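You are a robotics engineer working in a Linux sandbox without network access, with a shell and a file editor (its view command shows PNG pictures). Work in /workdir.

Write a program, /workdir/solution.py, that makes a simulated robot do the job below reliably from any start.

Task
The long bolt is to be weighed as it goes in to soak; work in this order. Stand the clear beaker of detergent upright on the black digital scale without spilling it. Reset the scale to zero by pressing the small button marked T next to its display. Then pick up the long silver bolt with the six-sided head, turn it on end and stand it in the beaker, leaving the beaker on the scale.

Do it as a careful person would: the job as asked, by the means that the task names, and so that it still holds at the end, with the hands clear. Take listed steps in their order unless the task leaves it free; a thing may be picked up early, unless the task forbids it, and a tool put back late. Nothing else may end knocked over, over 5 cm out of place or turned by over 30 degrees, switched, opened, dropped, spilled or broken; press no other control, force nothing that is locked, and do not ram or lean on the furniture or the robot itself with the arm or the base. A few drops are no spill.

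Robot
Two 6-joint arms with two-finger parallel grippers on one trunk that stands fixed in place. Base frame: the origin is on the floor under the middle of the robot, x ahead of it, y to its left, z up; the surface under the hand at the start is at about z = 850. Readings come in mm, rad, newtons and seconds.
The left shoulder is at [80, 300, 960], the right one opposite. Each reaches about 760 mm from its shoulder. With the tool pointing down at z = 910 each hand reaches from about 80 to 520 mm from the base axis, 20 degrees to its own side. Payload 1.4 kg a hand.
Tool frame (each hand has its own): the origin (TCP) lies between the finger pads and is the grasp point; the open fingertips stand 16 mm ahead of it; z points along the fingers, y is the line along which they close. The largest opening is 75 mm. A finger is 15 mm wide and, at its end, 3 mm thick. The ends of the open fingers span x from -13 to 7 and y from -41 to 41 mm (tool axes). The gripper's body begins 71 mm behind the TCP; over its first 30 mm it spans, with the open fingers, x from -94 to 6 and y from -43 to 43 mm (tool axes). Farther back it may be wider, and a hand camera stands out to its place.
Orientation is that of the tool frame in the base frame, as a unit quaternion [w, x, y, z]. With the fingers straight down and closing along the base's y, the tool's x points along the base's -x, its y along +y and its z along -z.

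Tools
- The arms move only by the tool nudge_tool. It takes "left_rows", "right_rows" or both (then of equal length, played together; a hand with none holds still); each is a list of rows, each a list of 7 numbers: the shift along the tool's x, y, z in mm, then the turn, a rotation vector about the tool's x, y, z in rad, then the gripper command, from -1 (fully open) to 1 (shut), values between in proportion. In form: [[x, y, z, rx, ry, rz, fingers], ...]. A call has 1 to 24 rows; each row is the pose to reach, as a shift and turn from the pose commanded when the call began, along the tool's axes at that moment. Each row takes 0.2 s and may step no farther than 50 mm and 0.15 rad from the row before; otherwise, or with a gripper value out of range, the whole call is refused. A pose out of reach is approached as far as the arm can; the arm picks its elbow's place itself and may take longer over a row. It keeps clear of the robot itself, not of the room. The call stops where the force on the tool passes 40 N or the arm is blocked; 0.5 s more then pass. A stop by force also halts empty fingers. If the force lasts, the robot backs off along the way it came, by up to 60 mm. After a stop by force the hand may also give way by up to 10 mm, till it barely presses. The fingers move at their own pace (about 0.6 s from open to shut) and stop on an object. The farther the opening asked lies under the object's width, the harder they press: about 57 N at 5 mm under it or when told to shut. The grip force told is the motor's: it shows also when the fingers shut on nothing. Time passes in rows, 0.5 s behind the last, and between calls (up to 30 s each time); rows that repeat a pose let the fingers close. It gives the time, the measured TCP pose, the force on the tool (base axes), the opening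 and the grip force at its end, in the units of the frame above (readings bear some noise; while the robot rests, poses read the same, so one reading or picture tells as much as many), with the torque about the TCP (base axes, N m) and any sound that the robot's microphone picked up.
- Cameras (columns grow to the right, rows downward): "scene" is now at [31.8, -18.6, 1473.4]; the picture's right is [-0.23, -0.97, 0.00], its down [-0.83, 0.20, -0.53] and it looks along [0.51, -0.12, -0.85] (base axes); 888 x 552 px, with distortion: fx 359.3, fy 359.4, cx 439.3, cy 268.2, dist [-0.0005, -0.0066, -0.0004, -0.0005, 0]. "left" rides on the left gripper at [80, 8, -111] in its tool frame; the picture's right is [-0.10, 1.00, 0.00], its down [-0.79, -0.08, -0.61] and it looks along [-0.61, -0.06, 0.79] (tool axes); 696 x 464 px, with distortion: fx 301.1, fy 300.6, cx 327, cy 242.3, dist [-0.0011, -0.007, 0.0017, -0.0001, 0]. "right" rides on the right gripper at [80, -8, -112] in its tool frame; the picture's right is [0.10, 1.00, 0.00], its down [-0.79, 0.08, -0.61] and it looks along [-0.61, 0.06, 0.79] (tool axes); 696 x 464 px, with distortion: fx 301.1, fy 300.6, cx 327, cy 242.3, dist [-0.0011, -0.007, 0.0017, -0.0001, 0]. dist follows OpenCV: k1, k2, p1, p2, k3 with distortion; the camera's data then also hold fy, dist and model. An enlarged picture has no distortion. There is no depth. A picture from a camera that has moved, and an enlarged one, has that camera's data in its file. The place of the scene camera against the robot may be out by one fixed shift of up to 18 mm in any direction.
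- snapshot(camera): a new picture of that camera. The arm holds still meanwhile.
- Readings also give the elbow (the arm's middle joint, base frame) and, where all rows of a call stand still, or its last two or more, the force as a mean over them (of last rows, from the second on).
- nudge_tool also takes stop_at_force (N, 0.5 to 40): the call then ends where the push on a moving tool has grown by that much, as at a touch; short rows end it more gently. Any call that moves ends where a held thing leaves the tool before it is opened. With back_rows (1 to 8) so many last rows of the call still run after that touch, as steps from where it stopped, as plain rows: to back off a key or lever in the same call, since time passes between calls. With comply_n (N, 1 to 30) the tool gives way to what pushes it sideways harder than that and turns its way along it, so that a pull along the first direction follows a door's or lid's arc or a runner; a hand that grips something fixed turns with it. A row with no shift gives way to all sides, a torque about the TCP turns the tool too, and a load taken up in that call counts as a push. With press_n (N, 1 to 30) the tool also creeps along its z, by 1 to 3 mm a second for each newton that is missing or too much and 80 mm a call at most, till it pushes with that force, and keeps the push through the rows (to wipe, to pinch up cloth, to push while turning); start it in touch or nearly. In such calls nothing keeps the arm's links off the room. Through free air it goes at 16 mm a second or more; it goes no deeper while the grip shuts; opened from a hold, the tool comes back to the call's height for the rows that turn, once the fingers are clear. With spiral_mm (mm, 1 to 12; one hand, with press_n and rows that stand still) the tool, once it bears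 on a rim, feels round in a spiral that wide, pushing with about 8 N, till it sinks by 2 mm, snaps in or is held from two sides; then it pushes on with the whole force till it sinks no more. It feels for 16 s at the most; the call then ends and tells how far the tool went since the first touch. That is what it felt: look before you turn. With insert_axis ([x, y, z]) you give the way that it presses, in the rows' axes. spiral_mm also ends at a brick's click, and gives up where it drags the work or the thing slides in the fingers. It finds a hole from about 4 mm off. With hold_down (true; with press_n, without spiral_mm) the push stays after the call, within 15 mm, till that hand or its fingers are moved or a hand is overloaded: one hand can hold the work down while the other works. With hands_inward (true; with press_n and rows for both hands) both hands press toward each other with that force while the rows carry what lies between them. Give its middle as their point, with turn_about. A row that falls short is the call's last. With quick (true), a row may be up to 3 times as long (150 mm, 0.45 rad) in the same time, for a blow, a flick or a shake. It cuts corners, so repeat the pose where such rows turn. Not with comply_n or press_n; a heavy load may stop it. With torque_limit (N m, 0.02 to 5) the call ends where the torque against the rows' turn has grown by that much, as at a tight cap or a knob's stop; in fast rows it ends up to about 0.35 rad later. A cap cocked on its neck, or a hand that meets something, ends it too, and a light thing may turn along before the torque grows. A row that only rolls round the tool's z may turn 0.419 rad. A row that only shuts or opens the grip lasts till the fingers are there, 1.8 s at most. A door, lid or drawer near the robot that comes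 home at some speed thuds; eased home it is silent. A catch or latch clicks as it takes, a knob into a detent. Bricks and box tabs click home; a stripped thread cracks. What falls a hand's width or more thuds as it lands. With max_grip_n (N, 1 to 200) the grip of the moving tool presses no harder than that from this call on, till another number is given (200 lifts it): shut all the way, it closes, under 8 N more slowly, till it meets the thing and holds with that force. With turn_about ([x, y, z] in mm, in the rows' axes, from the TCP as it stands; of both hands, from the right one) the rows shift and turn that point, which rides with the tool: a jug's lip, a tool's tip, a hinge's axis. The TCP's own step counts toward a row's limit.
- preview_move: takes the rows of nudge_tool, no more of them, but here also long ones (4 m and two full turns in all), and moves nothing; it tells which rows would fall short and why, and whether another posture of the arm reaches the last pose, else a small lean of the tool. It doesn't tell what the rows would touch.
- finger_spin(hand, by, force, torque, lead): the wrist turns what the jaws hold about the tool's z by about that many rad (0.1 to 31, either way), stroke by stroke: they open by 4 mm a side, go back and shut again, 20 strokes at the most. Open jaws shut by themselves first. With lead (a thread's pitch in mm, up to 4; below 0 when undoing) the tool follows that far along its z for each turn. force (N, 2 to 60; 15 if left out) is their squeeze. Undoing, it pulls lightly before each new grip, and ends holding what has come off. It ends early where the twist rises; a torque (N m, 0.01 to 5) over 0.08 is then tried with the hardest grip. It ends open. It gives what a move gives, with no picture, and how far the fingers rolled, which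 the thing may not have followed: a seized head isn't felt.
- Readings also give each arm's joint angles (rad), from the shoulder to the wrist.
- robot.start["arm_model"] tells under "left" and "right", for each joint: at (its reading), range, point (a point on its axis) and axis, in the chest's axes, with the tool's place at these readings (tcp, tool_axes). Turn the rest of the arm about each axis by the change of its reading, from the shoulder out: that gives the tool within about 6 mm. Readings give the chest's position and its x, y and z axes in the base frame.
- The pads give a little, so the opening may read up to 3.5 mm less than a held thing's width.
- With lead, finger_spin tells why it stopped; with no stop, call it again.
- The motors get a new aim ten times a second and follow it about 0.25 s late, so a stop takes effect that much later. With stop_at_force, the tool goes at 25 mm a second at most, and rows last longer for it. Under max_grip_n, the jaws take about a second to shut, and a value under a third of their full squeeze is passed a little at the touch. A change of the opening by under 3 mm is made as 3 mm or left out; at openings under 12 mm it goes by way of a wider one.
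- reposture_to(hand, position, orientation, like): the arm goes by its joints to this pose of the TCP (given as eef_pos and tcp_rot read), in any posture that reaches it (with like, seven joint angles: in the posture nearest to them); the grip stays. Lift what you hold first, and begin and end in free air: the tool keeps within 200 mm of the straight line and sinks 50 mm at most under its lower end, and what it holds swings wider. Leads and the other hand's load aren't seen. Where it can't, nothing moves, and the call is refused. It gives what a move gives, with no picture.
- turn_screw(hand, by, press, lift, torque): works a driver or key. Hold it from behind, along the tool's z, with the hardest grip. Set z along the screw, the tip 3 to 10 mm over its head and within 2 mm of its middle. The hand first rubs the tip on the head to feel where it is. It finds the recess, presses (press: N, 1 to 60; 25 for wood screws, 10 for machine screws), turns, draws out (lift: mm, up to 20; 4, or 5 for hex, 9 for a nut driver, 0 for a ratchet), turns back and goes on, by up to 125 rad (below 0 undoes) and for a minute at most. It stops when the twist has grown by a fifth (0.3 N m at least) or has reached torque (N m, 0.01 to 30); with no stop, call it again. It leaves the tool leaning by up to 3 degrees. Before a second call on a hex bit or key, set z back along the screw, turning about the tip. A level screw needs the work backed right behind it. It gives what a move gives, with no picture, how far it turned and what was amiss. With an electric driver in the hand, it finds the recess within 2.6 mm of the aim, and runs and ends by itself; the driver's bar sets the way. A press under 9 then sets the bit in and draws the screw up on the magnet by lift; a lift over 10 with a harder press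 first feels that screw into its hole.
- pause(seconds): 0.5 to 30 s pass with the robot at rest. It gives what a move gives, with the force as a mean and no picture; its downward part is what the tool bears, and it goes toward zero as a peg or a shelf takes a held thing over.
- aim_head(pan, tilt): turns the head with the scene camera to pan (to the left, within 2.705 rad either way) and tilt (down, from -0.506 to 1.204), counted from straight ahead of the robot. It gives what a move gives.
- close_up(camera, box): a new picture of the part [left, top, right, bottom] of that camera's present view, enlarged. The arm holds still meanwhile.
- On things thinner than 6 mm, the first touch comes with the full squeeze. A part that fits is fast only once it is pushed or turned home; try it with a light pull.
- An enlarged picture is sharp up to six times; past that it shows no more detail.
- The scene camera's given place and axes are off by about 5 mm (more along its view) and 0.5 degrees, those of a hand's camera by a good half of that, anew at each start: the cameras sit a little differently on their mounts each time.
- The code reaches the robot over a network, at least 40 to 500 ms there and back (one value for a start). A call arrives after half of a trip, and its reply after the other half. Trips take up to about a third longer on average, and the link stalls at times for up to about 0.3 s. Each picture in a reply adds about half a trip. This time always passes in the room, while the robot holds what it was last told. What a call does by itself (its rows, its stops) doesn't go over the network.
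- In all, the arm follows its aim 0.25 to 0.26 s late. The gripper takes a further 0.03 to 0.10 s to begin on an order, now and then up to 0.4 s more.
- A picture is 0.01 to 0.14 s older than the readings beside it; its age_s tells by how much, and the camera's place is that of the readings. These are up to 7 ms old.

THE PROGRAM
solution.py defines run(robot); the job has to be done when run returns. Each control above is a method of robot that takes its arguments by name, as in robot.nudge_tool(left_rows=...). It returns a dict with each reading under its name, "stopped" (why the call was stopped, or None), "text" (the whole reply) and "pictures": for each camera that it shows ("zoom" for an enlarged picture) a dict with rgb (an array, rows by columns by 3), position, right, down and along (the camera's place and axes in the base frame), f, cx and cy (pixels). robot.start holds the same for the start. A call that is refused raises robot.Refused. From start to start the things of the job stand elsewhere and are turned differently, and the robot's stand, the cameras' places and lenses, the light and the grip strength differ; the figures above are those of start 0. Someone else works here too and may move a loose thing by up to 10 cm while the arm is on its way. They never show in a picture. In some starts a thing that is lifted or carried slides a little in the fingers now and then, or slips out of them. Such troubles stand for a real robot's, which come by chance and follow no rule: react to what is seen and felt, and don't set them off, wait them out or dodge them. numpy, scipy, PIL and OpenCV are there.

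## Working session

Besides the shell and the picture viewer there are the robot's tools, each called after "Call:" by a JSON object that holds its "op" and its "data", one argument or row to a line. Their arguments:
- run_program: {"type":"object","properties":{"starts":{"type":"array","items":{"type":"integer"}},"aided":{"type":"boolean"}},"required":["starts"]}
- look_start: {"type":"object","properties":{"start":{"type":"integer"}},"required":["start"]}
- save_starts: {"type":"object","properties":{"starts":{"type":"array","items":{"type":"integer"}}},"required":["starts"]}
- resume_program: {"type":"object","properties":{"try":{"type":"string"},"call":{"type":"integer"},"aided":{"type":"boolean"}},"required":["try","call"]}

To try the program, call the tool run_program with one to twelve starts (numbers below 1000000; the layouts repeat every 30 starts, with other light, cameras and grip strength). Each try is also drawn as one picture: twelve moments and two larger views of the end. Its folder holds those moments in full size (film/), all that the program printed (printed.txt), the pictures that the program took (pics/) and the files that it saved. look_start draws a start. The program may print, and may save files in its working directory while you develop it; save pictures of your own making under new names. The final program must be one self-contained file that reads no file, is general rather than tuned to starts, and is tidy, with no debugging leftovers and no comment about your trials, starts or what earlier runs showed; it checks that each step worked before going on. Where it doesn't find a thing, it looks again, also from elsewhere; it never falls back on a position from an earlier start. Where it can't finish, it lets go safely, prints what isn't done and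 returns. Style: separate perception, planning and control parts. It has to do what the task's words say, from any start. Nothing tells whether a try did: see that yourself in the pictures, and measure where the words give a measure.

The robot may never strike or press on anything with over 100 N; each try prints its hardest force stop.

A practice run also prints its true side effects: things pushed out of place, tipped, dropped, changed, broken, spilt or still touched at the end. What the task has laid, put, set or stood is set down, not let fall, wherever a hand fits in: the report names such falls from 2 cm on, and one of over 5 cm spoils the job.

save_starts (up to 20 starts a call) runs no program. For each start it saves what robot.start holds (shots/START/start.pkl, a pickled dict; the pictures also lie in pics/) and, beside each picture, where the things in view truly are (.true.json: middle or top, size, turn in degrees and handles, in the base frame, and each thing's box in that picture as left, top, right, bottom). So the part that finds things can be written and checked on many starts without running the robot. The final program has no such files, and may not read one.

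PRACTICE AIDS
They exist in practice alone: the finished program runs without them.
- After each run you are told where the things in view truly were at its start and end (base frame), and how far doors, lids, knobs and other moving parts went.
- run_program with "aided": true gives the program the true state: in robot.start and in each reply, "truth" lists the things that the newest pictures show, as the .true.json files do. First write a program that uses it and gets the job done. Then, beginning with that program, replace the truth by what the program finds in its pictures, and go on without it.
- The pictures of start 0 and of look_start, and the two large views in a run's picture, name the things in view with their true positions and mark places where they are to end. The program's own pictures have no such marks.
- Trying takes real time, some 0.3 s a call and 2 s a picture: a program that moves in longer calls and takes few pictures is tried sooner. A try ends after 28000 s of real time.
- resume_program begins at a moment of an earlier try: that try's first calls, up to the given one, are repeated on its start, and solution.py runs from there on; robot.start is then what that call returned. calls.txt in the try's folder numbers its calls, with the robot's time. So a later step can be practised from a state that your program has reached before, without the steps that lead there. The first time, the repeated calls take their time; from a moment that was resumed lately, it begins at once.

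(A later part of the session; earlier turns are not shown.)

```bash
cd /workdir && ls && ls runs | tail -20 && wc -l src/* && cat src/a_head.py src/b_percept.py
```

```text
dev
mk.sh
pics
runs
shots
solution.py
src
start0
view
003_start0
004_start0
005_start0
006_start1
006_start13
006_start19
006_start2
006_start21
006_start7
007_start3
008_start3
009_start1
009_start13
009_start21
009_start5
  120 src/a_head.py
  468 src/b_percept.py
  134 src/c_kin.py
  201 src/d_plan.py
  258 src/e_arm.py
  245 src/f_job.py
 1426 total
"""Stand the beaker on the scale, tare the scale, then stand the long bolt in the beaker.

Lengths are in mm and angles in rad, in the robot's base frame unless said otherwise.
Parts: geometry, perception (pictures to places), planning (places to poses), control (arms,
cameras and the steps of the job).
"""
import itertools
from dataclasses import dataclass, replace

import cv2
import numpy as np
from scipy import ndimage
from scipy.optimize import least_squares
from scipy.spatial import cKDTree
from scipy.spatial.transform import Rotation

# The bench and its studded mat.
BENCH = 850.0
WORK_AREA = (230.0, 900.0, -470.0, 480.0)       # x from, x to, y from, y to
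STUD_PITCH = np.array([26.7, 27.0])
STUD_RADIUS = 10.1

# The beaker.
BEAKER_HEIGHT = 95.0
BEAKER_RADIUS = 34.0
BEAKER_FLOOR = 3.0
LIQUID_RADIUS = 34.0
LIQUID_SPAN = (1.5, 19.0)                       # above the beaker's foot

# The scale.
SCALE_HEIGHT = 18.0
SCALE_SPAN = np.array([[-128.0, -85.0], [92.0, 85.0]])      # depth and width from the pan's middle
DISPLAY_SIZE = np.array([60.0, 22.0])
BUTTON_ASIDE = 55.0                             # from the display's middle
BUTTON_RISE = 3.0
PAN_BEHIND = 104.0                              # from the display's middle
PAN_HALF = np.array([70.0, 73.0])               # depth, width

# The bolt.
BOLT_LENGTH = 124.0
BOLT_RADIUS = 4.0
BOLT_HEAD_RADIUS = 7.0
BOLT_AXIS_HEIGHT = 5.0

# The hand, in the tool frame.
FINGER_CORNERS = np.array([[5.0, 0.0, 16.0], [-4.0, 0.0, 16.0]])
FINGER_APEX = np.array([5.5, 40.1, 16.0])       # of the open finger, as the hand camera sees it
CAMERA_CORNERS = np.array([[101.0, 0.0, -133.0], [90.0, 0.0, -103.0]])
HAND_HULL = np.array([*itertools.product((-94, -44, 6), (-43, 0, 43), (-71, -110)),
                      *itertools.product((-85, -44, 0), (-40, 40), (-170,)),
                      *itertools.product((55, 95), (-30, 30), (-105, -135))], float)
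FULL_OPENING = 75.0

UP = np.array([0.0, 0.0, 1.0])


# ---------------------------------------------------------------------------------------------
# Geometry
# ---------------------------------------------------------------------------------------------

def norm(v):
    return float(np.linalg.norm(v))


def unit(v):
    return np.asarray(v, float) / norm(v)


def level(v):
    """The horizontal part of a vector."""
    return np.array([v[0], v[1], 0.0])


def at_height(point, z):
    return np.array([point[0], point[1], z])


def heading(angle):
    return np.array([np.cos(angle), np.sin(angle), 0.0])


def bearing(v):
    return float(np.arctan2(v[1], v[0]))


def wrap(angle):
    return (angle + np.pi) % (2 * np.pi) - np.pi


def turn(rotation_vector):
    return Rotation.from_rotvec(rotation_vector).as_matrix()


def rotvec(matrix):
    return Rotation.from_matrix(matrix).as_rotvec()


def attitude(yaw, pitch):
    """Tool axes with the fingers closing horizontally, raised by pitch from straight down."""
    return turn([0, 0, yaw]) @ turn([0, np.pi - pitch, 0])


@dataclass
class Pose:
    pos: np.ndarray
    rot: np.ndarray

    def shifted(self, shift):
        return Pose(self.pos + shift, self.rot)

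    def to_base(self, points):
        return self.pos + np.asarray(points) @ self.rot.T

    def to_local(self, points):
        return (np.asarray(points) - self.pos) @ self.rot

    def toward(self, other, share):
        swing = turn(share * rotvec(other.rot @ self.rot.T))
        return Pose(self.pos + share * (other.pos - self.pos), swing @ self.rot)


# ---------------------------------------------------------------------------------------------
# Perception
# ---------------------------------------------------------------------------------------------

@dataclass
class View:
    """A picture with its camera's pose (axes: right, down, along) and lens."""
    rgb: np.ndarray
    pose: Pose
    focal: np.ndarray
    centre: np.ndarray
    dist: np.ndarray

    @staticmethod
    def of(picture):
        axes = np.array([picture['right'], picture['down'], picture['along']], float).T
        return View(np.asarray(picture['rgb'], np.float32),
                    Pose(np.array(picture['position'], float), turn(rotvec(axes))),
                    np.array([picture['f'], picture.get('fy', picture['f'])]),
                    np.array([picture['cx'], picture['cy']]),
                    np.array(picture.get('dist', np.zeros(5)), float))

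    @property
    def size(self):
        return np.array(self.rgb.shape[1::-1])

    def project(self, points):
        """Pixels of points; those behind the camera land far outside the picture."""
        local = self.pose.to_local(points)
        depth = local[..., 2:]
        xy = np.where(depth > 1.0, local[..., :2] / np.maximum(depth, 1.0), 9.0)
        r2 = np.minimum((xy ** 2).sum(-1, keepdims=True), 3.0)
        k1, k2, p1, p2 = self.dist[:4]
        skew = np.array([p2, p1])
        xy = xy * (1 + k1 * r2 + k2 * r2 ** 2 + 2 * (xy @ skew)[..., None]) + r2 * skew
        return xy * self.focal + self.centre

    def rays(self, pixels):
        plain = (np.reshape(pixels, (-1, 1, 2)) - self.centre) / self.focal
        xy = cv2.undistortPoints(plain, np.eye(3), self.dist).reshape(-1, 2)
        return np.c_[xy, np.ones(len(xy))] @ self.pose.rot.T

    def on_level(self, pixels, z):
        rays = self.rays(pixels)
        return self.pose.pos + rays * ((z - self.pose.pos[2]) / rays[:, 2:])

    def shows(self, pixels):
        return np.all((pixels >= 1) & (pixels <= self.size - 2), axis=-1)

    def rescaled(self, point, factor):
        """The point on the same line of sight, factor times as far away."""
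        return self.pose.pos + factor * (point - self.pose.pos)


class Patch:
    """A view resampled on a flat rectangle: rows run along one axis, columns along the other."""

    def __init__(self, view, middle, half, step, axes=np.eye(3)[:2]):
        self.middle, self.step, self.axes = np.asarray(middle, float), step, np.asarray(axes)
        self.half = np.round(np.broadcast_to(half, 2) / step).astype(int)
        cells = np.moveaxis(np.indices(2 * self.half + 1), 0, -1)
        pixels = view.project(self.point(cells)).astype(np.float32)
        self.seen = view.shows(pixels)
        rgb = view.rgb
        shrink = norm(np.diff(view.project(self.point([self.half, self.half + 1])), axis=0))
        if 2.5 < shrink < 20:
            rgb = cv2.GaussianBlur(rgb, (0, 0), shrink / 4)
        self.rgb = cv2.remap(rgb, pixels, None, cv2.INTER_LINEAR, borderMode=cv2.BORDER_REPLICATE)
        self.grey = self.rgb.mean(2)

    @staticmethod
    def of_work_area(view, z, step):
        x0, x1, y0, y1 = WORK_AREA
        return Patch(view, [(x0 + x1) / 2, (y0 + y1) / 2, z], [(x1 - x0) / 2, (y1 - y0) / 2], step)

    def point(self, cells):
        return self.middle + ((np.asarray(cells) - self.half) * self.step) @ self.axes


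def disc(radius):
    rows, columns = np.ogrid[-int(radius):int(radius) + 1, -int(radius):int(radius) + 1]
    return (rows ** 2 + columns ** 2 <= radius ** 2).astype(np.uint8)


def blobs(mask, smallest):
    """The cells (row, column) of each connected part of a mask with enough of them."""
    labels, _ = ndimage.label(mask, np.ones((3, 3)))
    found = []
    for number, box in enumerate(ndimage.find_objects(labels), 1):
        cells = np.argwhere(labels[box] == number)
        if len(cells) >= smallest:
            found.append(cells + [box[0].start, box[1].start])
    return found


def summits(score, spacing, least):
    """Cells of the local maxima of a score that exceed least, highest first."""
    cells = np.argwhere((score == ndimage.maximum_filter(score, spacing)) & (score > least))
    return sorted(map(tuple, cells), key=lambda cell: -score[cell])


# --- Calibration: the mat's studs tell how a camera really lies, the fingers how it is mounted.

def find_studs(view, middle, half):
    """Pixels of the middles of the studs round a place on the mat."""
    patch = Patch(view, at_height(middle, BENCH), half, 0.8)
    shade = cv2.GaussianBlur(np.log(patch.grey + 10), (0, 0), 0.8)
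    edge = cv2.Sobel(shade, cv2.CV_32F, 0, 1) + 1j * cv2.Sobel(shade, cv2.CV_32F, 1, 0)
    strength = np.abs(edge) + 1e-6
    cap = np.percentile(strength[patch.seen], 85) if patch.seen.any() else 0.0
    edge = (edge / strength) ** 2 * np.minimum(strength, cap) * patch.seen
    rows, columns = np.mgrid[-18:19, -18:19]
    offset = rows + 1j * columns
    ring = np.exp(-(np.abs(offset) - STUD_RADIUS / patch.step) ** 2 / 4.5 + 2j * np.angle(offset))
    score = sum(cv2.filter2D(part(edge).astype(np.float32), -1, part(ring))
                for part in (np.real, np.imag))
    peaks = (score == cv2.dilate(score, disc(10))) & (score > 0.4 * score.max())
    cells = np.argwhere(peaks & ndimage.binary_erosion(patch.seen, iterations=10)).astype(float)
    for axis, step in enumerate(np.eye(2)):
        before, here, after = (score[tuple((cells + k * step).round().astype(int).T)]
                               for k in (-1, 0, 1))
        cells[:, axis] += np.clip((before - after) / (2 * (before + after) - 4 * here - 1e-6),
                                  -0.49, 0.49)
    return view.project(patch.point(cells))


def grid_phase(places, mat_heading):
    """Mean phasor of places against the stud grid, per grid axis; its size is 1 on a true grid."""
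    along = places @ turn([0, 0, mat_heading])[:, :2]
    return np.exp(2j * np.pi * along / STUD_PITCH).mean(-2)


def find_mat_heading(view, middle):
    """The turn of the stud grid; one within the camera's own error counts as none."""
    studs = find_studs(view, middle, 110)
    if len(studs) < 20:
        return None
    places = view.on_level(studs, BENCH)
    angle = max(np.radians(np.arange(-45, 45, 0.1)),
                key=lambda angle: np.abs(grid_phase(places, angle)).sum())
    return angle if abs(angle) > np.radians(2.5) else 0.0


def level_camera(view, middle, half, mat_heading, tilt, rise):
    """The turn and the rise of the camera (up to about tilt and rise) that square the stud grid."""
    studs = find_studs(view, middle, half)
    if len(studs) < 25:
        return None
    rays = view.rays(studs)

    def places(change):
        turned = rays @ turn(change[:3]).T
        return turned * ((BENCH - view.pose.pos[2] - change[3]) / turned[:, 2:])

    tilts = np.linspace(-tilt, tilt, 9)
    change = np.array(max(itertools.product(tilts, tilts, tilts, np.linspace(-rise, rise, 7)),
                          key=lambda c: np.abs(grid_phase(places(c), mat_heading)).sum()))
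    change = np.r_[change, np.angle(grid_phase(places(change), mat_heading)) / (2 * np.pi)]

    def misfit(c):
        steps = places(c) @ turn([0, 0, mat_heading])[:, :2] / STUD_PITCH - c[4:]
        return (steps - np.round(steps)) * STUD_PITCH

    for softness in (2.5, 0.7):
        change = least_squares(lambda c: misfit(c).ravel(), change, loss='cauchy', f_scale=softness,
                               x_scale=[0.01, 0.01, 0.01, 2, 0.05, 0.05]).x
    agree = np.linalg.norm(misfit(change), axis=1) < 1.5
    if agree.sum() < max(25, 0.6 * len(studs)) or abs(change[3]) > 1.5 * rise:
        return None
    return turn(change[:3]), float(change[3])


def find_mount_error(view, tool):
    """How far the hand camera sits from its given place (tool axes), from the open fingertips
    seen dark against a bright background."""
    grey = cv2.GaussianBlur(view.rgb.mean(2), (0, 0), 1.0)
    dark = grey < 0.55 * np.median(grey[:len(grey) // 3])
    grain = view.focal[0] / 150.0
    lines, sides = [], []
    for apex in (FINGER_APEX, FINGER_APEX * [1, -1, 1]):
        expected = view.project(tool.to_base(apex))
        window = np.abs(np.moveaxis(np.indices(dark.shape), 0, -1) - expected[::-1]).max(-1)
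        fingers = blobs(dark & (window < 14 * grain), 15 * grain ** 2)
        if len(fingers) != 1:
            return None
        top = fingers[0][:, 0].min()
        column = fingers[0][fingers[0][:, 0] <= top + 0.6 * grain, 1].mean()
        ray = unit(view.rays([column, top])[0] @ tool.rot)
        across = np.eye(3) - np.outer(ray, ray)
        lines.append(across)
        sides.append(across @ (apex - tool.to_local(view.pose.pos)))
    error = np.linalg.lstsq(np.vstack(lines), np.concatenate(sides), rcond=None)[0]
    return error if norm(error) < 12 else None


# --- The beaker is found by its blue detergent. Its place is the middle of its foot.

def blueness(rgb):
    logs = np.log(rgb + 12)
    return logs[..., 2] - (logs[..., 0] + logs[..., 1]) / 2


def search_beakers(view):
    """Roughly where the lines of sight through round blue things meet the bench, best first."""
    patch = Patch.of_work_area(view, BENCH + np.mean(LIQUID_SPAN), 2.0)
    blue = blueness(patch.rgb)
    blue = np.clip(blue - np.median(blue[patch.seen]), 0, 0.35) * patch.seen
    core, around = (cv2.filter2D(blue, -1, disc(r) / disc(r).sum()) for r in (14, 32))
    return [at_height(patch.point(cell), BENCH) for cell in summits(core - around, 40, 0.07)[:3]]


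def liquid_outline(foot, axes=np.eye(3)):
    angles = np.linspace(0, 2 * np.pi, 72, endpoint=False)
    circle = LIQUID_RADIUS * np.c_[np.cos(angles), np.sin(angles), np.zeros(72)]
    return foot + np.vstack([circle + height * UP for height in LIQUID_SPAN]) @ axes.T


def fit_beaker(view, guess, free_height):
    """The beaker's foot from the outline of the detergent near a guess. With free_height its
    distance comes from its apparent size, else it is taken to stand as high as the guess."""
    outline = view.project(liquid_outline(guess))
    low, high = outline.min(0), outline.max(0)
    width = high[0] - low[0]
    corner = np.clip(low - 0.6 * width, 0, view.size).astype(int)
    end = np.clip(high + 0.6 * width, 0, view.size).astype(int)
    if np.any(end - corner < 20):
        return None
    crop = cv2.GaussianBlur(view.rgb[corner[1]:end[1], corner[0]:end[0]], (0, 0), width / 150)
    blue = blueness(crop)
    blue -= np.median(blue)
    area = cv2.contourArea(cv2.convexHull(outline.astype(np.float32)))
    directions = np.array([heading(a)[:2] for a in np.linspace(0, 2 * np.pi, 48, endpoint=False)])
    if unit(view.pose.pos - guess)[2] < 0.45:       # seen so flat, the surface mirrors the room
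        upward = unit(view.project(guess + UP) - view.project(guess))
        directions = directions[directions @ upward < 0.15]

    peak = np.percentile(blue, 97)
    fits = []
    for threshold in peak * np.array([0.25, 0.35, 0.45, 0.55]) if peak > 0.12 else ():
        mask = cv2.morphologyEx(np.uint8(blue > threshold), cv2.MORPH_CLOSE, disc(width / 40 + 1))
        mask = cv2.morphologyEx(mask, cv2.MORPH_OPEN, disc(width / 30 + 1))
        parts = [cells for cells in blobs(mask, 0.04 * area) if len(cells) < 1.6 * area]
        parts = sorted(parts, key=len)[-3:]
        for cells in (*parts, *map(np.vstack, itertools.combinations(parts, 2))):
            extent = ((cells[:, ::-1] + corner) @ directions.T).max(0) + 0.5

            def misfit(shift):
                foot = guess + shift * [1, 1, free_height]
                reach = (view.project(liquid_outline(foot)) @ directions.T).max(0)
                return (reach - extent) * 2 * LIQUID_RADIUS / width

            fit = least_squares(misfit, least_squares(misfit, np.zeros(3)).x, loss='soft_l1',
                                f_scale=0.5)
            error = np.percentile(np.abs(fit.fun), 80)
            if len(cells) > 0.15 * area and error < 3.0 and abs(fit.x[2]) < 30:
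                fits.append((error + 2 * threshold / peak, tuple(guess + fit.x * [1, 1, free_height])))
    return np.array(min(fits)[1]) if fits else None


# --- The scale is found by its bright display and the T beside it.

@dataclass
class Scale:
    display: np.ndarray
    button: np.ndarray      # middle of its top
    right: np.ndarray       # along the display, toward the button
    zero: bool = None       # whether it reads zero, if that is known

    @property
    def back(self):
        return np.cross(self.right, -UP)

    @property
    def pan(self):
        return self.display + PAN_BEHIND * self.back

    def on_pan(self, point):
        """Depth and width coordinates of a point from the middle of the pan."""
        return (point - self.pan) @ np.array([self.back, self.right]).T

    def pan_point(self, depth, width):
        return self.pan + depth * self.back + width * self.right

    def carries(self, foot):
        """Whether a beaker with its foot there stands on the pan."""
        return bool(np.all(np.abs(self.on_pan(foot)) < PAN_HALF - BEAKER_RADIUS + 8))

    def covers(self, points, margin=0.0):
        """Whether points lie over the scale, or within margin of it."""
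        places = self.on_pan(points)
        return np.all((places > SCALE_SPAN[0] - margin) & (places < SCALE_SPAN[1] + margin), axis=-1)


def display_outlines(patch):
    """Middle and long axis of each bright rectangle that is shaped like the display."""
    grey = cv2.GaussianBlur(patch.grey, (0, 0), 0.6)
    ground = np.median(grey[patch.seen])
    brightest = cv2.dilate(grey, np.ones((int(16 / patch.step),) * 2))
    bright = (grey > (ground + brightest) / 2) & (brightest > 1.5 * ground) & patch.seen
    for cells in blobs(bright, 0.4 * DISPLAY_SIZE.prod() / patch.step ** 2):
        middle, sides, angle = cv2.minAreaRect(cells.astype(np.float32))
        sides = (np.array(sides) + 0.5) * patch.step
        angle = np.radians(angle) + (np.pi / 2 if sides[1] > sides[0] else 0)
        filled = len(cells) * patch.step ** 2 / sides.prod()
        if np.all(np.abs(np.sort(sides)[::-1] / DISPLAY_SIZE - 1) < 0.25) and filled > 0.55:
            yield patch.point(middle), heading(angle)[:2] @ patch.axes


def find_t_mark(view, expected, right):
    """The middle of the white T on the dark button near an expected place."""
    patch = Patch(view, expected, 14, 0.2, [np.cross(UP, right), right])
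    grey = cv2.GaussianBlur(patch.grey, (0, 0), 1.0)
    ground, top = np.median(grey), grey.max()
    if top < 1.4 * ground:
        return None
    for cells in sorted(blobs(grey > (ground + top) / 2, 150), key=len, reverse=True):
        low, high = cells.min(0), cells.max(0)
        span = (high - low) * patch.step
        if np.all((span > 4) & (span < 12)) and patch.seen[tuple(cells.T)].all():
            return patch.point((low + high) / 2)
    return None


def find_scale(view, near, free_height=False):
    """The scale whose display lies near a point. With free_height its distance comes from its
    apparent size, else its display is taken to lie as high as that point."""
    patch = Patch(view, near, 90, 0.3)
    if patch.seen.mean() < 0.05:
        return None
    for display, axis in display_outlines(patch):
        for right in (axis, -axis):
            button = find_t_mark(view, display + BUTTON_ASIDE * right + BUTTON_RISE * UP, right)
            if button is None:
                continue
            apart = level(button - display)
            factor = BUTTON_ASIDE / norm(apart) if free_height else 1.0
            return Scale(view.rescaled(display, factor), view.rescaled(button, factor), right)
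    return None


def reads_zero(view, scale):
    """Whether the display shows just a 0 before its unit; None if it cannot be read."""
    patch = Patch(view, scale.display, DISPLAY_SIZE[::-1] / 2 - 1.2, 0.15,
                  [-scale.back, scale.right])
    paper, ink = np.percentile(patch.grey, [70, 1])
    written = patch.grey < (paper + ink) / 2
    glyphs = sorted(blobs(written, 8 / patch.step ** 2), key=lambda cells: cells[:, 1].mean())
    if len(glyphs) < 2 or ink > 0.7 * paper or not patch.seen.all():
        return None
    digit = np.zeros(written.shape, bool)
    digit[tuple(glyphs[0].T)] = True
    holes = blobs(ndimage.binary_fill_holes(digit) & ~digit, 20)
    return bool(len(glyphs) == 2 and len(holes) == 1
                and np.ptp(holes[0][:, 0]) > 0.5 * np.ptp(glyphs[0][:, 0]))


# --- The bolt is found as a bright bar of its own width and length.

@dataclass
class Bolt:
    head: np.ndarray        # the two ends of its axis
    tip: np.ndarray

    @property
    def middle(self):
        return (self.head + self.tip) / 2

    @property
    def axis(self):
        return unit(self.tip - self.head)


def search_bolts(patch, count=6):
    """Middles and directions of the most bolt-like bars in a patch, best first."""
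    shade = np.log(patch.grey + 10)
    shade = cv2.morphologyEx(shade, cv2.MORPH_TOPHAT, disc(9 / patch.step))
    shade = np.minimum(cv2.morphologyEx(shade, cv2.MORPH_OPEN, disc(1.6 / patch.step)), 0.6)
    shade = (shade * patch.seen).astype(np.float32)
    size = int(0.7 * BOLT_LENGTH / patch.step)
    cells = np.moveaxis(np.mgrid[-size:size + 1, -size:size + 1], 0, -1) * patch.step
    best, best_angle = np.zeros(shade.shape), np.zeros(shade.shape)
    for angle in np.arange(0, np.pi, np.pi / 60):
        along = np.abs(cells @ heading(angle)[:2])
        across = np.abs(cells @ heading(angle + np.pi / 2)[:2])
        bar = (along < BOLT_LENGTH / 2) & (across < BOLT_RADIUS - 1)
        sides = (along < BOLT_LENGTH / 2) & (across > 7) & (across < 14)
        beyond = (along > BOLT_LENGTH / 2 + 3) & (along < BOLT_LENGTH / 2 + 20) & (across < 4)
        kernel = bar / bar.sum() - sides / sides.sum() - 0.5 * beyond / beyond.sum()
        score = cv2.filter2D(shade, -1, kernel, borderType=cv2.BORDER_CONSTANT)
        best_angle[score > best] = angle
        best = np.maximum(best, score)
    peaks = summits(best, int(50 / patch.step), 0.15)[:count]
    return [(patch.point(cell), heading(best_angle[cell])[:2] @ patch.axes) for cell in peaks]


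def fit_bolt(view, middle, axis, normal=UP):
    """The ends of a bolt that lies about there, in the plane through middle with that normal."""
    step = 0.3
    for _ in range(2):
        patch = Patch(view, middle, [BOLT_LENGTH / 2 + 30, 18], step, [axis, np.cross(normal, axis)])
        shade = np.log(cv2.GaussianBlur(patch.grey, (0, 0), 1.0) + 10)
        shade -= np.median(shade, axis=1, keepdims=True)
        rows = np.arange(-40, 41, 5) / step + patch.half[0]
        bar = cv2.blur(np.minimum(shade, 0.5), (int(2 * BOLT_RADIUS / step), int(5 / step)))
        columns = bar[rows.astype(int)].argmax(1)
        line = least_squares(lambda c: np.polyval(c, rows - patch.half[0]) - columns,
                             [0.0, np.median(columns)], loss='cauchy', f_scale=3.0).x
        middle = patch.point([patch.half[0], line[1]])
        axis = unit(np.array([1.0, line[0]]) @ patch.axes)
    across = np.abs(np.arange(shade.shape[1]) - line[1]) * step
    core = shade[:, across < BOLT_RADIUS - 1].mean(1)
    flank = shade[:, (across > BOLT_RADIUS + 0.3) & (across < BOLT_RADIUS + 2)].mean(1)
    glow = np.median(core[rows.astype(int)])
    if glow < 0.2:
        return None
    total = np.cumsum(np.minimum(core, 0.6 * glow) - 0.22 * glow)
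    first = int(total[:patch.half[0]].argmin())
    last = int(total[patch.half[0]:].argmax()) + patch.half[0]
    if not patch.seen[[first, last]].all():
        return None
    ends = [patch.point([row, line[1]]) for row in (first, last)]
    head = int(8 / step)
    if flank[last - head:last].mean() > flank[first:first + head].mean():
        ends.reverse()
    for end, radius in zip(ends, (BOLT_HEAD_RADIUS, BOLT_RADIUS)):
        sight = end - view.pose.pos      # seen aslant, an end face juts out past the end
        end += unit(middle - end) * (0.5 + radius * abs((sight @ axis) / (sight @ normal)))
    return Bolt(*ends) if abs(norm(ends[1] - ends[0]) - BOLT_LENGTH) < 9 else None


def bar_contrast(view, first, last, count):
    """How much brighter than both its sides a bolt-wide bar is, at points along each segment."""
    side = np.cross(last - first, first - view.pose.pos)
    side = (side / np.linalg.norm(side, axis=-1, keepdims=True))[..., None, :]
    points = np.linspace(first, last, count, axis=-2)
    pixel = norm(points.reshape(-1, 3).mean(0) - view.pose.pos) / view.focal[0]
    shade = np.log(cv2.GaussianBlur(view.rgb.mean(2), (0, 0), 0.8 / pixel) + 10)
    far_left, left, right, far_right = (
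        ndimage.map_coordinates(shade.T, np.moveaxis(view.project(points + offset * side), -1, 0),
                                order=1, mode='nearest') for offset in (-7.5, -2, 2, 7.5))
    return np.clip(np.minimum(left, right) - np.maximum(far_left, far_right), -0.1, 0.6)


def find_held_bolt(view, tool, pinch):
    """The bolt that hangs from a point between the fingers, all in the tool frame."""
    angles, offsets = np.meshgrid(np.radians(np.arange(-45, 60)), np.arange(-12.0, 13))
    axes = np.c_[np.cos(angles.ravel()), np.zeros(angles.size), np.sin(angles.ravel())]
    roots = pinch + np.outer(offsets, [0, 0, 1])
    score = bar_contrast(view, tool.to_base(roots + 25 * axes), tool.to_base(roots + 88 * axes),
                         16).mean(-1)
    if score.max() < 0.15:
        return None
    best = score > 0.93 * score.max()
    root, axis = roots[best].mean(0), unit(axes[best].mean(0))
    along = bar_contrast(view, *tool.to_base([root + 40 * axis, root + 140 * axis]), 101)
    tip = root + (40 + np.cumsum(along - 0.35 * score.max()).argmax()) * axis
    return Bolt(tip - BOLT_LENGTH * axis, tip)


def bolt_in_beaker(view, foot):
    """Whether a bright bar rises from the beaker's floor through its mouth."""
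    grid = np.array([[x, y, 0.0] for x, y in itertools.product(np.arange(-30, 31, 4), repeat=2)
                     if np.hypot(x, y) < BEAKER_RADIUS - 2])
    tips = foot + np.repeat(grid, len(grid), 0) + BEAKER_FLOOR * UP
    axes = foot + np.tile(grid, (len(grid), 1)) + BEAKER_HEIGHT * UP - tips
    axes /= np.linalg.norm(axes, axis=1, keepdims=True)
    return bool(bar_contrast(view, tips + 25 * axes, tips + 105 * axes, 12).mean(-1).max() > 0.25)
```

```bash
cd /workdir && cat src/c_kin.py src/d_plan.py
```

```text
# ---------------------------------------------------------------------------------------------
# Planning
# ---------------------------------------------------------------------------------------------

class Kinematics:
    """Joint angles of one arm: base yaw, shoulder, elbow, wrist pitch, wrist yaw, roll.

    The tool is not quite where it is read to be: the joints differ from their readings by bend,
    and the whole arm is shifted by trim. Poses are the real ones unless they are called readings."""

    STRAIGHTEST_ELBOW = 0.17

    def __init__(self, model, chest):
        used = [0, 1, 3, 4, 5, 6]
        self.points = np.array(model['point'])[used] + chest
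        self.axes = np.array([unit(model['axis'][joint]) for joint in used])
        self.at = np.array(model['at'])[used]
        self.limits = np.array(model['range'])[used]
        self.home = Pose(np.array(model['tcp']) + chest, turn(rotvec(np.array(model['tool_axes']).T)))
        self.bend, self.trim = np.zeros(6), np.zeros(3)
        base, shoulder, elbow, wrist, swivel, roll = self.points
        centre = roll + self.axes[5] * ((swivel - roll) @ self.axes[5])
        self.foot = at_height(base, shoulder[2])
        self.lengths = [norm(b - a) for a, b in itertools.pairwise(
            [self.foot, shoulder, elbow, wrist, centre])]
        self.centre = self.home.to_local(centre)
        angles, axes = self._solve(self.home)
        self.signs = np.sign((axes * self.axes).sum(1))
        self.zeros = self.at - self.signs * angles
        self.limits[2, 0] = self.zeros[2] + self.STRAIGHTEST_ELBOW

    def _solve(self, pose):
        crank, upper, fore, link = self.lengths
        centre = pose.to_base(self.centre) - self.foot
        yaw = bearing(centre)
        out, side = heading(yaw), heading(yaw + np.pi / 2)
        across, along = pose.rot[:, 0], pose.rot[:, 2]
        dip = np.arctan2(-along[2], along @ out)
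        neck = np.cos(dip) * out - np.sin(dip) * UP
        hinge = -np.sin(dip) * out - np.cos(dip) * UP
        span = centre - link * neck - crank * out
        cosine = np.clip((span @ span - upper ** 2 - fore ** 2) / (2 * upper * fore), -1, 1)
        elbow = np.arccos(cosine)
        shoulder = (np.arctan2(-span[2], span @ out)
                    - np.arctan2(fore * np.sin(elbow), upper + fore * cosine))
        swing = np.arctan2(-along @ side, along @ neck)
        roll = np.arctan2(-pose.rot[:, 1] @ hinge, across @ hinge)
        return (np.array([yaw, shoulder, elbow, wrap(dip - shoulder - elbow), swing, roll]),
                np.array([UP, side, side, side, hinge, along]))

    def _inverse(self, reading):
        return self.zeros + self.signs * self._solve(reading)[0]

    def _forward(self, joints):
        pos, rot = self.home.pos, self.home.rot
        swings = turn(self.axes * (joints - self.at)[:, None])
        for point, swing in zip(self.points[::-1], swings[::-1]):
            pos, rot = point + swing @ (pos - point), swing @ rot
        return Pose(pos, rot)

    def joints(self, pose):
        return self._inverse(pose.shifted(-self.trim)) - self.bend

    def pose(self, joints):
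        return self._forward(joints + self.bend).shifted(self.trim)

    def actual(self, reading):
        return self.pose(self._inverse(reading))

    def reading(self, pose):
        return self._forward(self.joints(pose))

    def calibrate(self, reading, pose):
        """Bend the wrist and shift the arm so that this reading means this pose."""
        joints = self._inverse(reading)
        self.bend[3:] = least_squares(
            lambda wrist: rotvec(self._forward(joints + np.r_[0, 0, 0, wrist]).rot @ pose.rot.T),
            np.zeros(3)).x
        self.trim = pose.pos - self._forward(joints + self.bend).pos

    def slack(self, *poses):
        """The least angle that any joint has left at these poses; below 0 if out of reach."""
        joints = np.array([self.joints(pose) for pose in poses])
        return min((joints - self.limits[:, 0]).min(), (self.limits[:, 1] - joints).min())

    def strain(self, *poses):
        """A cost of poses near the limits of the joints, where the arm is hard to steer."""
        slack = self.slack(*poses)
        return (max(0.35 - slack, 0) / 0.1) ** 2 if slack > 0.03 else np.inf

    def azimuth(self, point):
        return bearing(point - self.trim - self.foot)

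    def outpost(self, azimuth, radius, z):
        """The point at that azimuth and distance from the arm's base, at height z."""
        return at_height(self.foot + radius * heading(azimuth), z)


# --- Paths

def lowest(pose, load=()):
    """Height of the lowest point of the hand and of what it holds (points in the tool frame)."""
    return pose.to_base(np.vstack([FINGER_CORNERS, CAMERA_CORNERS, *load]))[:, 2].min()


def straight_path(start, goal, step, swing=0.1):
    """Poses along a straight line, at most step and swing apart, easing in and out."""
    rows = max(norm(goal.pos - start.pos) / step, norm(rotvec(goal.rot @ start.rot.T)) / swing)
    paces = np.ones(max(int(np.ceil(rows)), 1))
    if len(paces) > 1:
        paces = np.r_[0.5, paces, 0.5]
    return [start.toward(goal, share) for share in np.cumsum(paces) / paces.sum()]


def arched_path(kin, start, goal, floor, step, load=()):
    """Poses of a move by the joints that rises above floor first and comes down only at its end."""
    def raised(joints):
        joints = joints.copy()
        while lowest(kin.pose(joints), load) < floor and joints[1] > kin.limits[1, 0] + 0.1:
            joints[1] -= 0.02
        return joints

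    first, last = kin.joints(start), kin.joints(goal)
    corners = [first, *map(raised, np.linspace(raised(first), raised(last), 9)), last]
    dense = [kin.pose(joints) for a, b in itertools.pairwise(corners)
             for joints in np.linspace(a, b, 21)[1:]]
    gaps = [max(norm(b.pos - a.pos) / step, norm(rotvec(b.rot @ a.rot.T)) / 0.11) + 1e-9
            for a, b in itertools.pairwise([start, *dense])]
    progress = np.cumsum(gaps)
    paces = np.r_[0.5, np.ones(int(progress[-1]) + 1), 0.5]
    marks = np.cumsum(paces) / paces.sum() * progress[-1]
    return [dense[min(index, len(dense) - 1)] for index in np.searchsorted(progress, marks)]


def cheapest(options):
    """The plan of the cheapest (cost, plan) pair, or None if every cost is infinite."""
    cost, plan = min(options, key=lambda option: option[0], default=(np.inf, None))
    return plan if cost < np.inf else None


# --- The beaker is taken from the side, the hand pointing straight out from its shoulder.

GRIP_HEIGHT = 66.0          # above the beaker's foot, unless the hand camera needs more room
STAND_OFF = 58.0            # from the beaker's axis, before and after the grip
CARRY_HEIGHT = 24.0         # of the beaker's foot above the pan


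@dataclass
class Carry:
    side: str
    pitch: float
    depth: float            # the beaker's place on the pan
    width: float


def beaker_hold(kin, foot, pitch, back=0.0, up=0.0):
    yaw = kin.azimuth(foot)
    rot = attitude(yaw, pitch)
    height = max(GRIP_HEIGHT, 16 - lowest(Pose(np.zeros(3), rot)))
    return Pose(foot + (height + up) * UP - back * heading(yaw), rot)


def beaker_lookout(kin, foot):
    yaw = kin.azimuth(foot)
    return Pose(foot + 140 * UP - 100 * heading(yaw), attitude(yaw, np.radians(40)))


def plan_carry(kins, foot, scale):
    """The arm, its pitch and a place as near the middle of the pan as it reaches with ease."""
    room = PAN_HALF - BEAKER_RADIUS
    options = []
    for (side, kin), degrees in itertools.product(kins.items(), range(56, 77, 2)):
        pitch = np.radians(degrees)
        taking = kin.strain(beaker_lookout(kin, foot), beaker_hold(kin, foot, pitch),
                            beaker_hold(kin, foot, pitch, back=STAND_OFF))
        if taking == np.inf:
            continue
        for depth, width in itertools.product(np.linspace(-room[0], 0, 8),
                                              np.linspace(-room[1], room[1], 9)):
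            spot = scale.pan_point(depth, width)
            setting = kin.strain(beaker_hold(kin, spot, pitch),
                                 beaker_hold(kin, spot, pitch, up=CARRY_HEIGHT))
            cost = taking + setting + (depth ** 2 + width ** 2) / 14 ** 2 + ((degrees - 58) / 7) ** 2
            options.append((cost, Carry(side, pitch, depth, width)))
    return cheapest(options)


# --- The button is pressed from above with the corner of the shut fingers.

def button_touch(kin, button, pitch):
    rot = attitude(kin.azimuth(button), pitch)
    return Pose(button - rot @ FINGER_CORNERS[0], rot)


def plan_press(kins, scale, beaker):
    """The arm and its pitch."""
    options = []
    for (side, kin), degrees in itertools.product(kins.items(), range(30, 61, 3)):
        touch = button_touch(kin, scale.button, np.radians(degrees))
        if hand_clears(touch, scale, beaker, floor=BENCH + 17):
            cost = kin.strain(touch, touch.shifted(50 * UP)) + ((degrees - 45) / 12) ** 2
            options.append((cost + (side == 'left'), (side, np.radians(degrees))))
    return cheapest(options)


def hand_clears(pose, scale, beaker, floor=BENCH + 40):
    """Whether the hand keeps off the beaker, the scale and low things on the bench."""
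    hull = pose.to_base(HAND_HULL)
    fingers = pose.to_base([[0, -20, 16], [0, 20, 16], [-15, -25, -25], [-15, 25, -25]])
    points = np.vstack([hull, fingers])
    at_beaker = ((np.linalg.norm((points - beaker)[:, :2], axis=1) < BEAKER_RADIUS + 28)
                 & (points[:, 2] < beaker[2] + BEAKER_HEIGHT + 20))
    at_scale = scale.covers(points, 4.0) & (points[:, 2] < scale.pan[2] - 3)
    return not (at_beaker.any() or at_scale.any() or hull[:, 2].min() < floor)


# --- The bolt is pinched just under its head, so that it hangs head up once the hand is level.
# --- Where no hand can take it so, it is first laid round by its middle.

PINCH_POINT = np.array([0.5, 0.0, 12.0])        # in the tool frame
NECK = 22.0                                     # from the end of the head to the pinch
PINCH_OPENING = 28.0


@dataclass
class Pinch:
    side: str
    along: float            # from the end of the head
    sense: int              # 1 where the tool's x points to the bolt's tip, else -1
    slant: float            # of the fingers toward the tool's x
    cant: float             # of the fingers round the bolt

    def pose(self, bolt):
        """The pose at which the fingertips touch what the bolt lies on."""
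        axis = self.sense * unit(level(bolt.axis))
        rot = (turn(self.cant * axis) @ np.array([axis, np.cross(-UP, axis), -UP]).T
               @ turn([0, self.slant, 0]))
        pose = Pose(bolt.head + self.along * bolt.axis - rot @ PINCH_POINT, rot)
        sunk = bolt.middle[2] - BOLT_AXIS_HEIGHT - lowest(pose)
        return pose.shifted((sunk + (BOLT_RADIUS + 3) * abs(np.sin(self.cant))) * UP)

    def lookout(self, bolt):
        """The pose from which the hand camera sees the whole bolt."""
        rot = self.pose(bolt).rot
        sight = rot @ [0, 0, 75] if abs(self.slant) < 0.5 else 70 * unit(rot[:, 2] - UP)
        return Pose(bolt.middle - sight, rot)

    def cost(self, kins, bolt, scale, beaker):
        pose = self.pose(bolt)
        strain = kins[self.side].strain(pose, pose.shifted(45 * UP))
        if strain == np.inf or not hand_clears(pose, scale, beaker):
            return np.inf
        lookout = self.lookout(bolt)
        if kins[self.side].slack(lookout) < 0 or not hand_clears(lookout, scale, beaker):
            return np.inf
        return strain + (self.cant / np.radians(6)) ** 2

    def held(self, bolt):
        """The bolt in the tool frame."""
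        return Bolt(*self.pose(bolt).to_local([bolt.head, bolt.tip]))


@dataclass
class Insertion:
    """The bolt goes into the beaker along its own axis, its tip leading away from the robot."""
    hover: Pose
    seated: Pose


def plan_insertion(kin, held, beaker):
    """(cost, Insertion) for a bolt held like that (tool frame)."""
    yaw = kin.azimuth(beaker)
    slant = np.arctan2(held.axis[2], held.axis[0])
    depth = BEAKER_HEIGHT - BEAKER_FLOOR
    options = [(np.inf, None)]
    for lean in np.radians(np.arange(-14, 19, 2)):
        rot = attitude(yaw, np.pi / 2 - slant + lean)
        tip = beaker + BEAKER_FLOOR * UP + depth / 2 * np.tan(lean) * heading(yaw)
        seated = Pose(tip - rot @ held.tip, rot)
        hover = seated.shifted(-(depth + 24) / np.cos(lean) * (rot @ held.axis))
        room = lowest(seated) - beaker[2]
        if room > 16:
            cost = (kin.strain(seated, hover) + ((lean - np.radians(3)) / np.radians(7)) ** 2
                    + (max(32 - room, 0) / 10) ** 2)
            options.append((cost, Insertion(hover, seated)))
    return min(options, key=lambda option: option[0])


def neck_pinches(kins, beaker):
    """Each pinch under the head from which the bolt can be stood in the beaker, with a cost."""
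    sample = Bolt(np.zeros(3), BOLT_LENGTH * heading(0.0))
    for side, slant in itertools.product(kins, np.radians([-4, 2, 8, 14, 20])):
        pinch = Pinch(side, NECK, 1, slant, 0.0)
        cost = plan_insertion(kins[side], pinch.held(sample), beaker)[0]
        if cost < np.inf:
            yield cost, pinch


def plan_neck_pinch(kins, bolt, scale, beaker, dearest):
    options = []
    for (onward, upright), cant in itertools.product(neck_pinches(kins, beaker),
                                                     np.radians([-14, -7, 0, 7, 14])):
        pinch = replace(upright, cant=cant)
        cost = pinch.cost(kins, bolt, scale, beaker)
        options.append((onward + cost if cost < dearest else np.inf, pinch))
    return cheapest(options)


def plan_relay(kins, bolt, scale, beaker, bare):
    """A pinch at the middle and a place to lay the bolt; bare holds points of the free mat."""
    pinches = []
    for side, sense, slant, cant in itertools.product(
            kins, (1, -1), np.radians(np.arange(-56, 17, 8)), np.radians(np.arange(-20, 21, 5))):
        pinch = Pinch(side, BOLT_LENGTH / 2 - 4, sense, slant, cant)
        cost = pinch.cost(kins, bolt, scale, beaker) + (slant / np.radians(22)) ** 2
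        if cost < np.inf:
            pinches.append((cost, pinch))
    onward = sorted(neck_pinches(kins, beaker), key=lambda option: option[0])[:3]
    surround = np.array(list(itertools.product(np.linspace(-90, 90, 9), (-45, -15, 15, 45), (0,))))
    places = []
    for x, y, yaw in itertools.product(np.arange(330, 481, 25), np.arange(-280, 281, 40),
                                       np.radians(np.arange(75, 286, 15))):
        middle = np.array([x, y, BENCH + BOLT_AXIS_HEIGHT])
        if bare.query(middle + surround @ turn([0, 0, yaw]).T)[0].max() < 30:
            laid = Bolt(*(middle + np.outer([-0.5, 0.5], BOLT_LENGTH * heading(yaw))))
            cost = min((cost + pinch.cost(kins, laid, scale, beaker) for cost, pinch in onward),
                       default=np.inf)
            if cost < np.inf:
                places.append((cost + norm(middle - bolt.middle) / 200, laid))
    pinches, places = (sorted(found, key=lambda option: option[0])[:count]
                       for found, count in ((pinches, 14), (places, 70)))
    return cheapest((taking + placing + pinch.cost(kins, laid, scale, beaker), (pinch, laid))
                    for (taking, pinch), (placing, laid) in itertools.product(pinches, places))
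```

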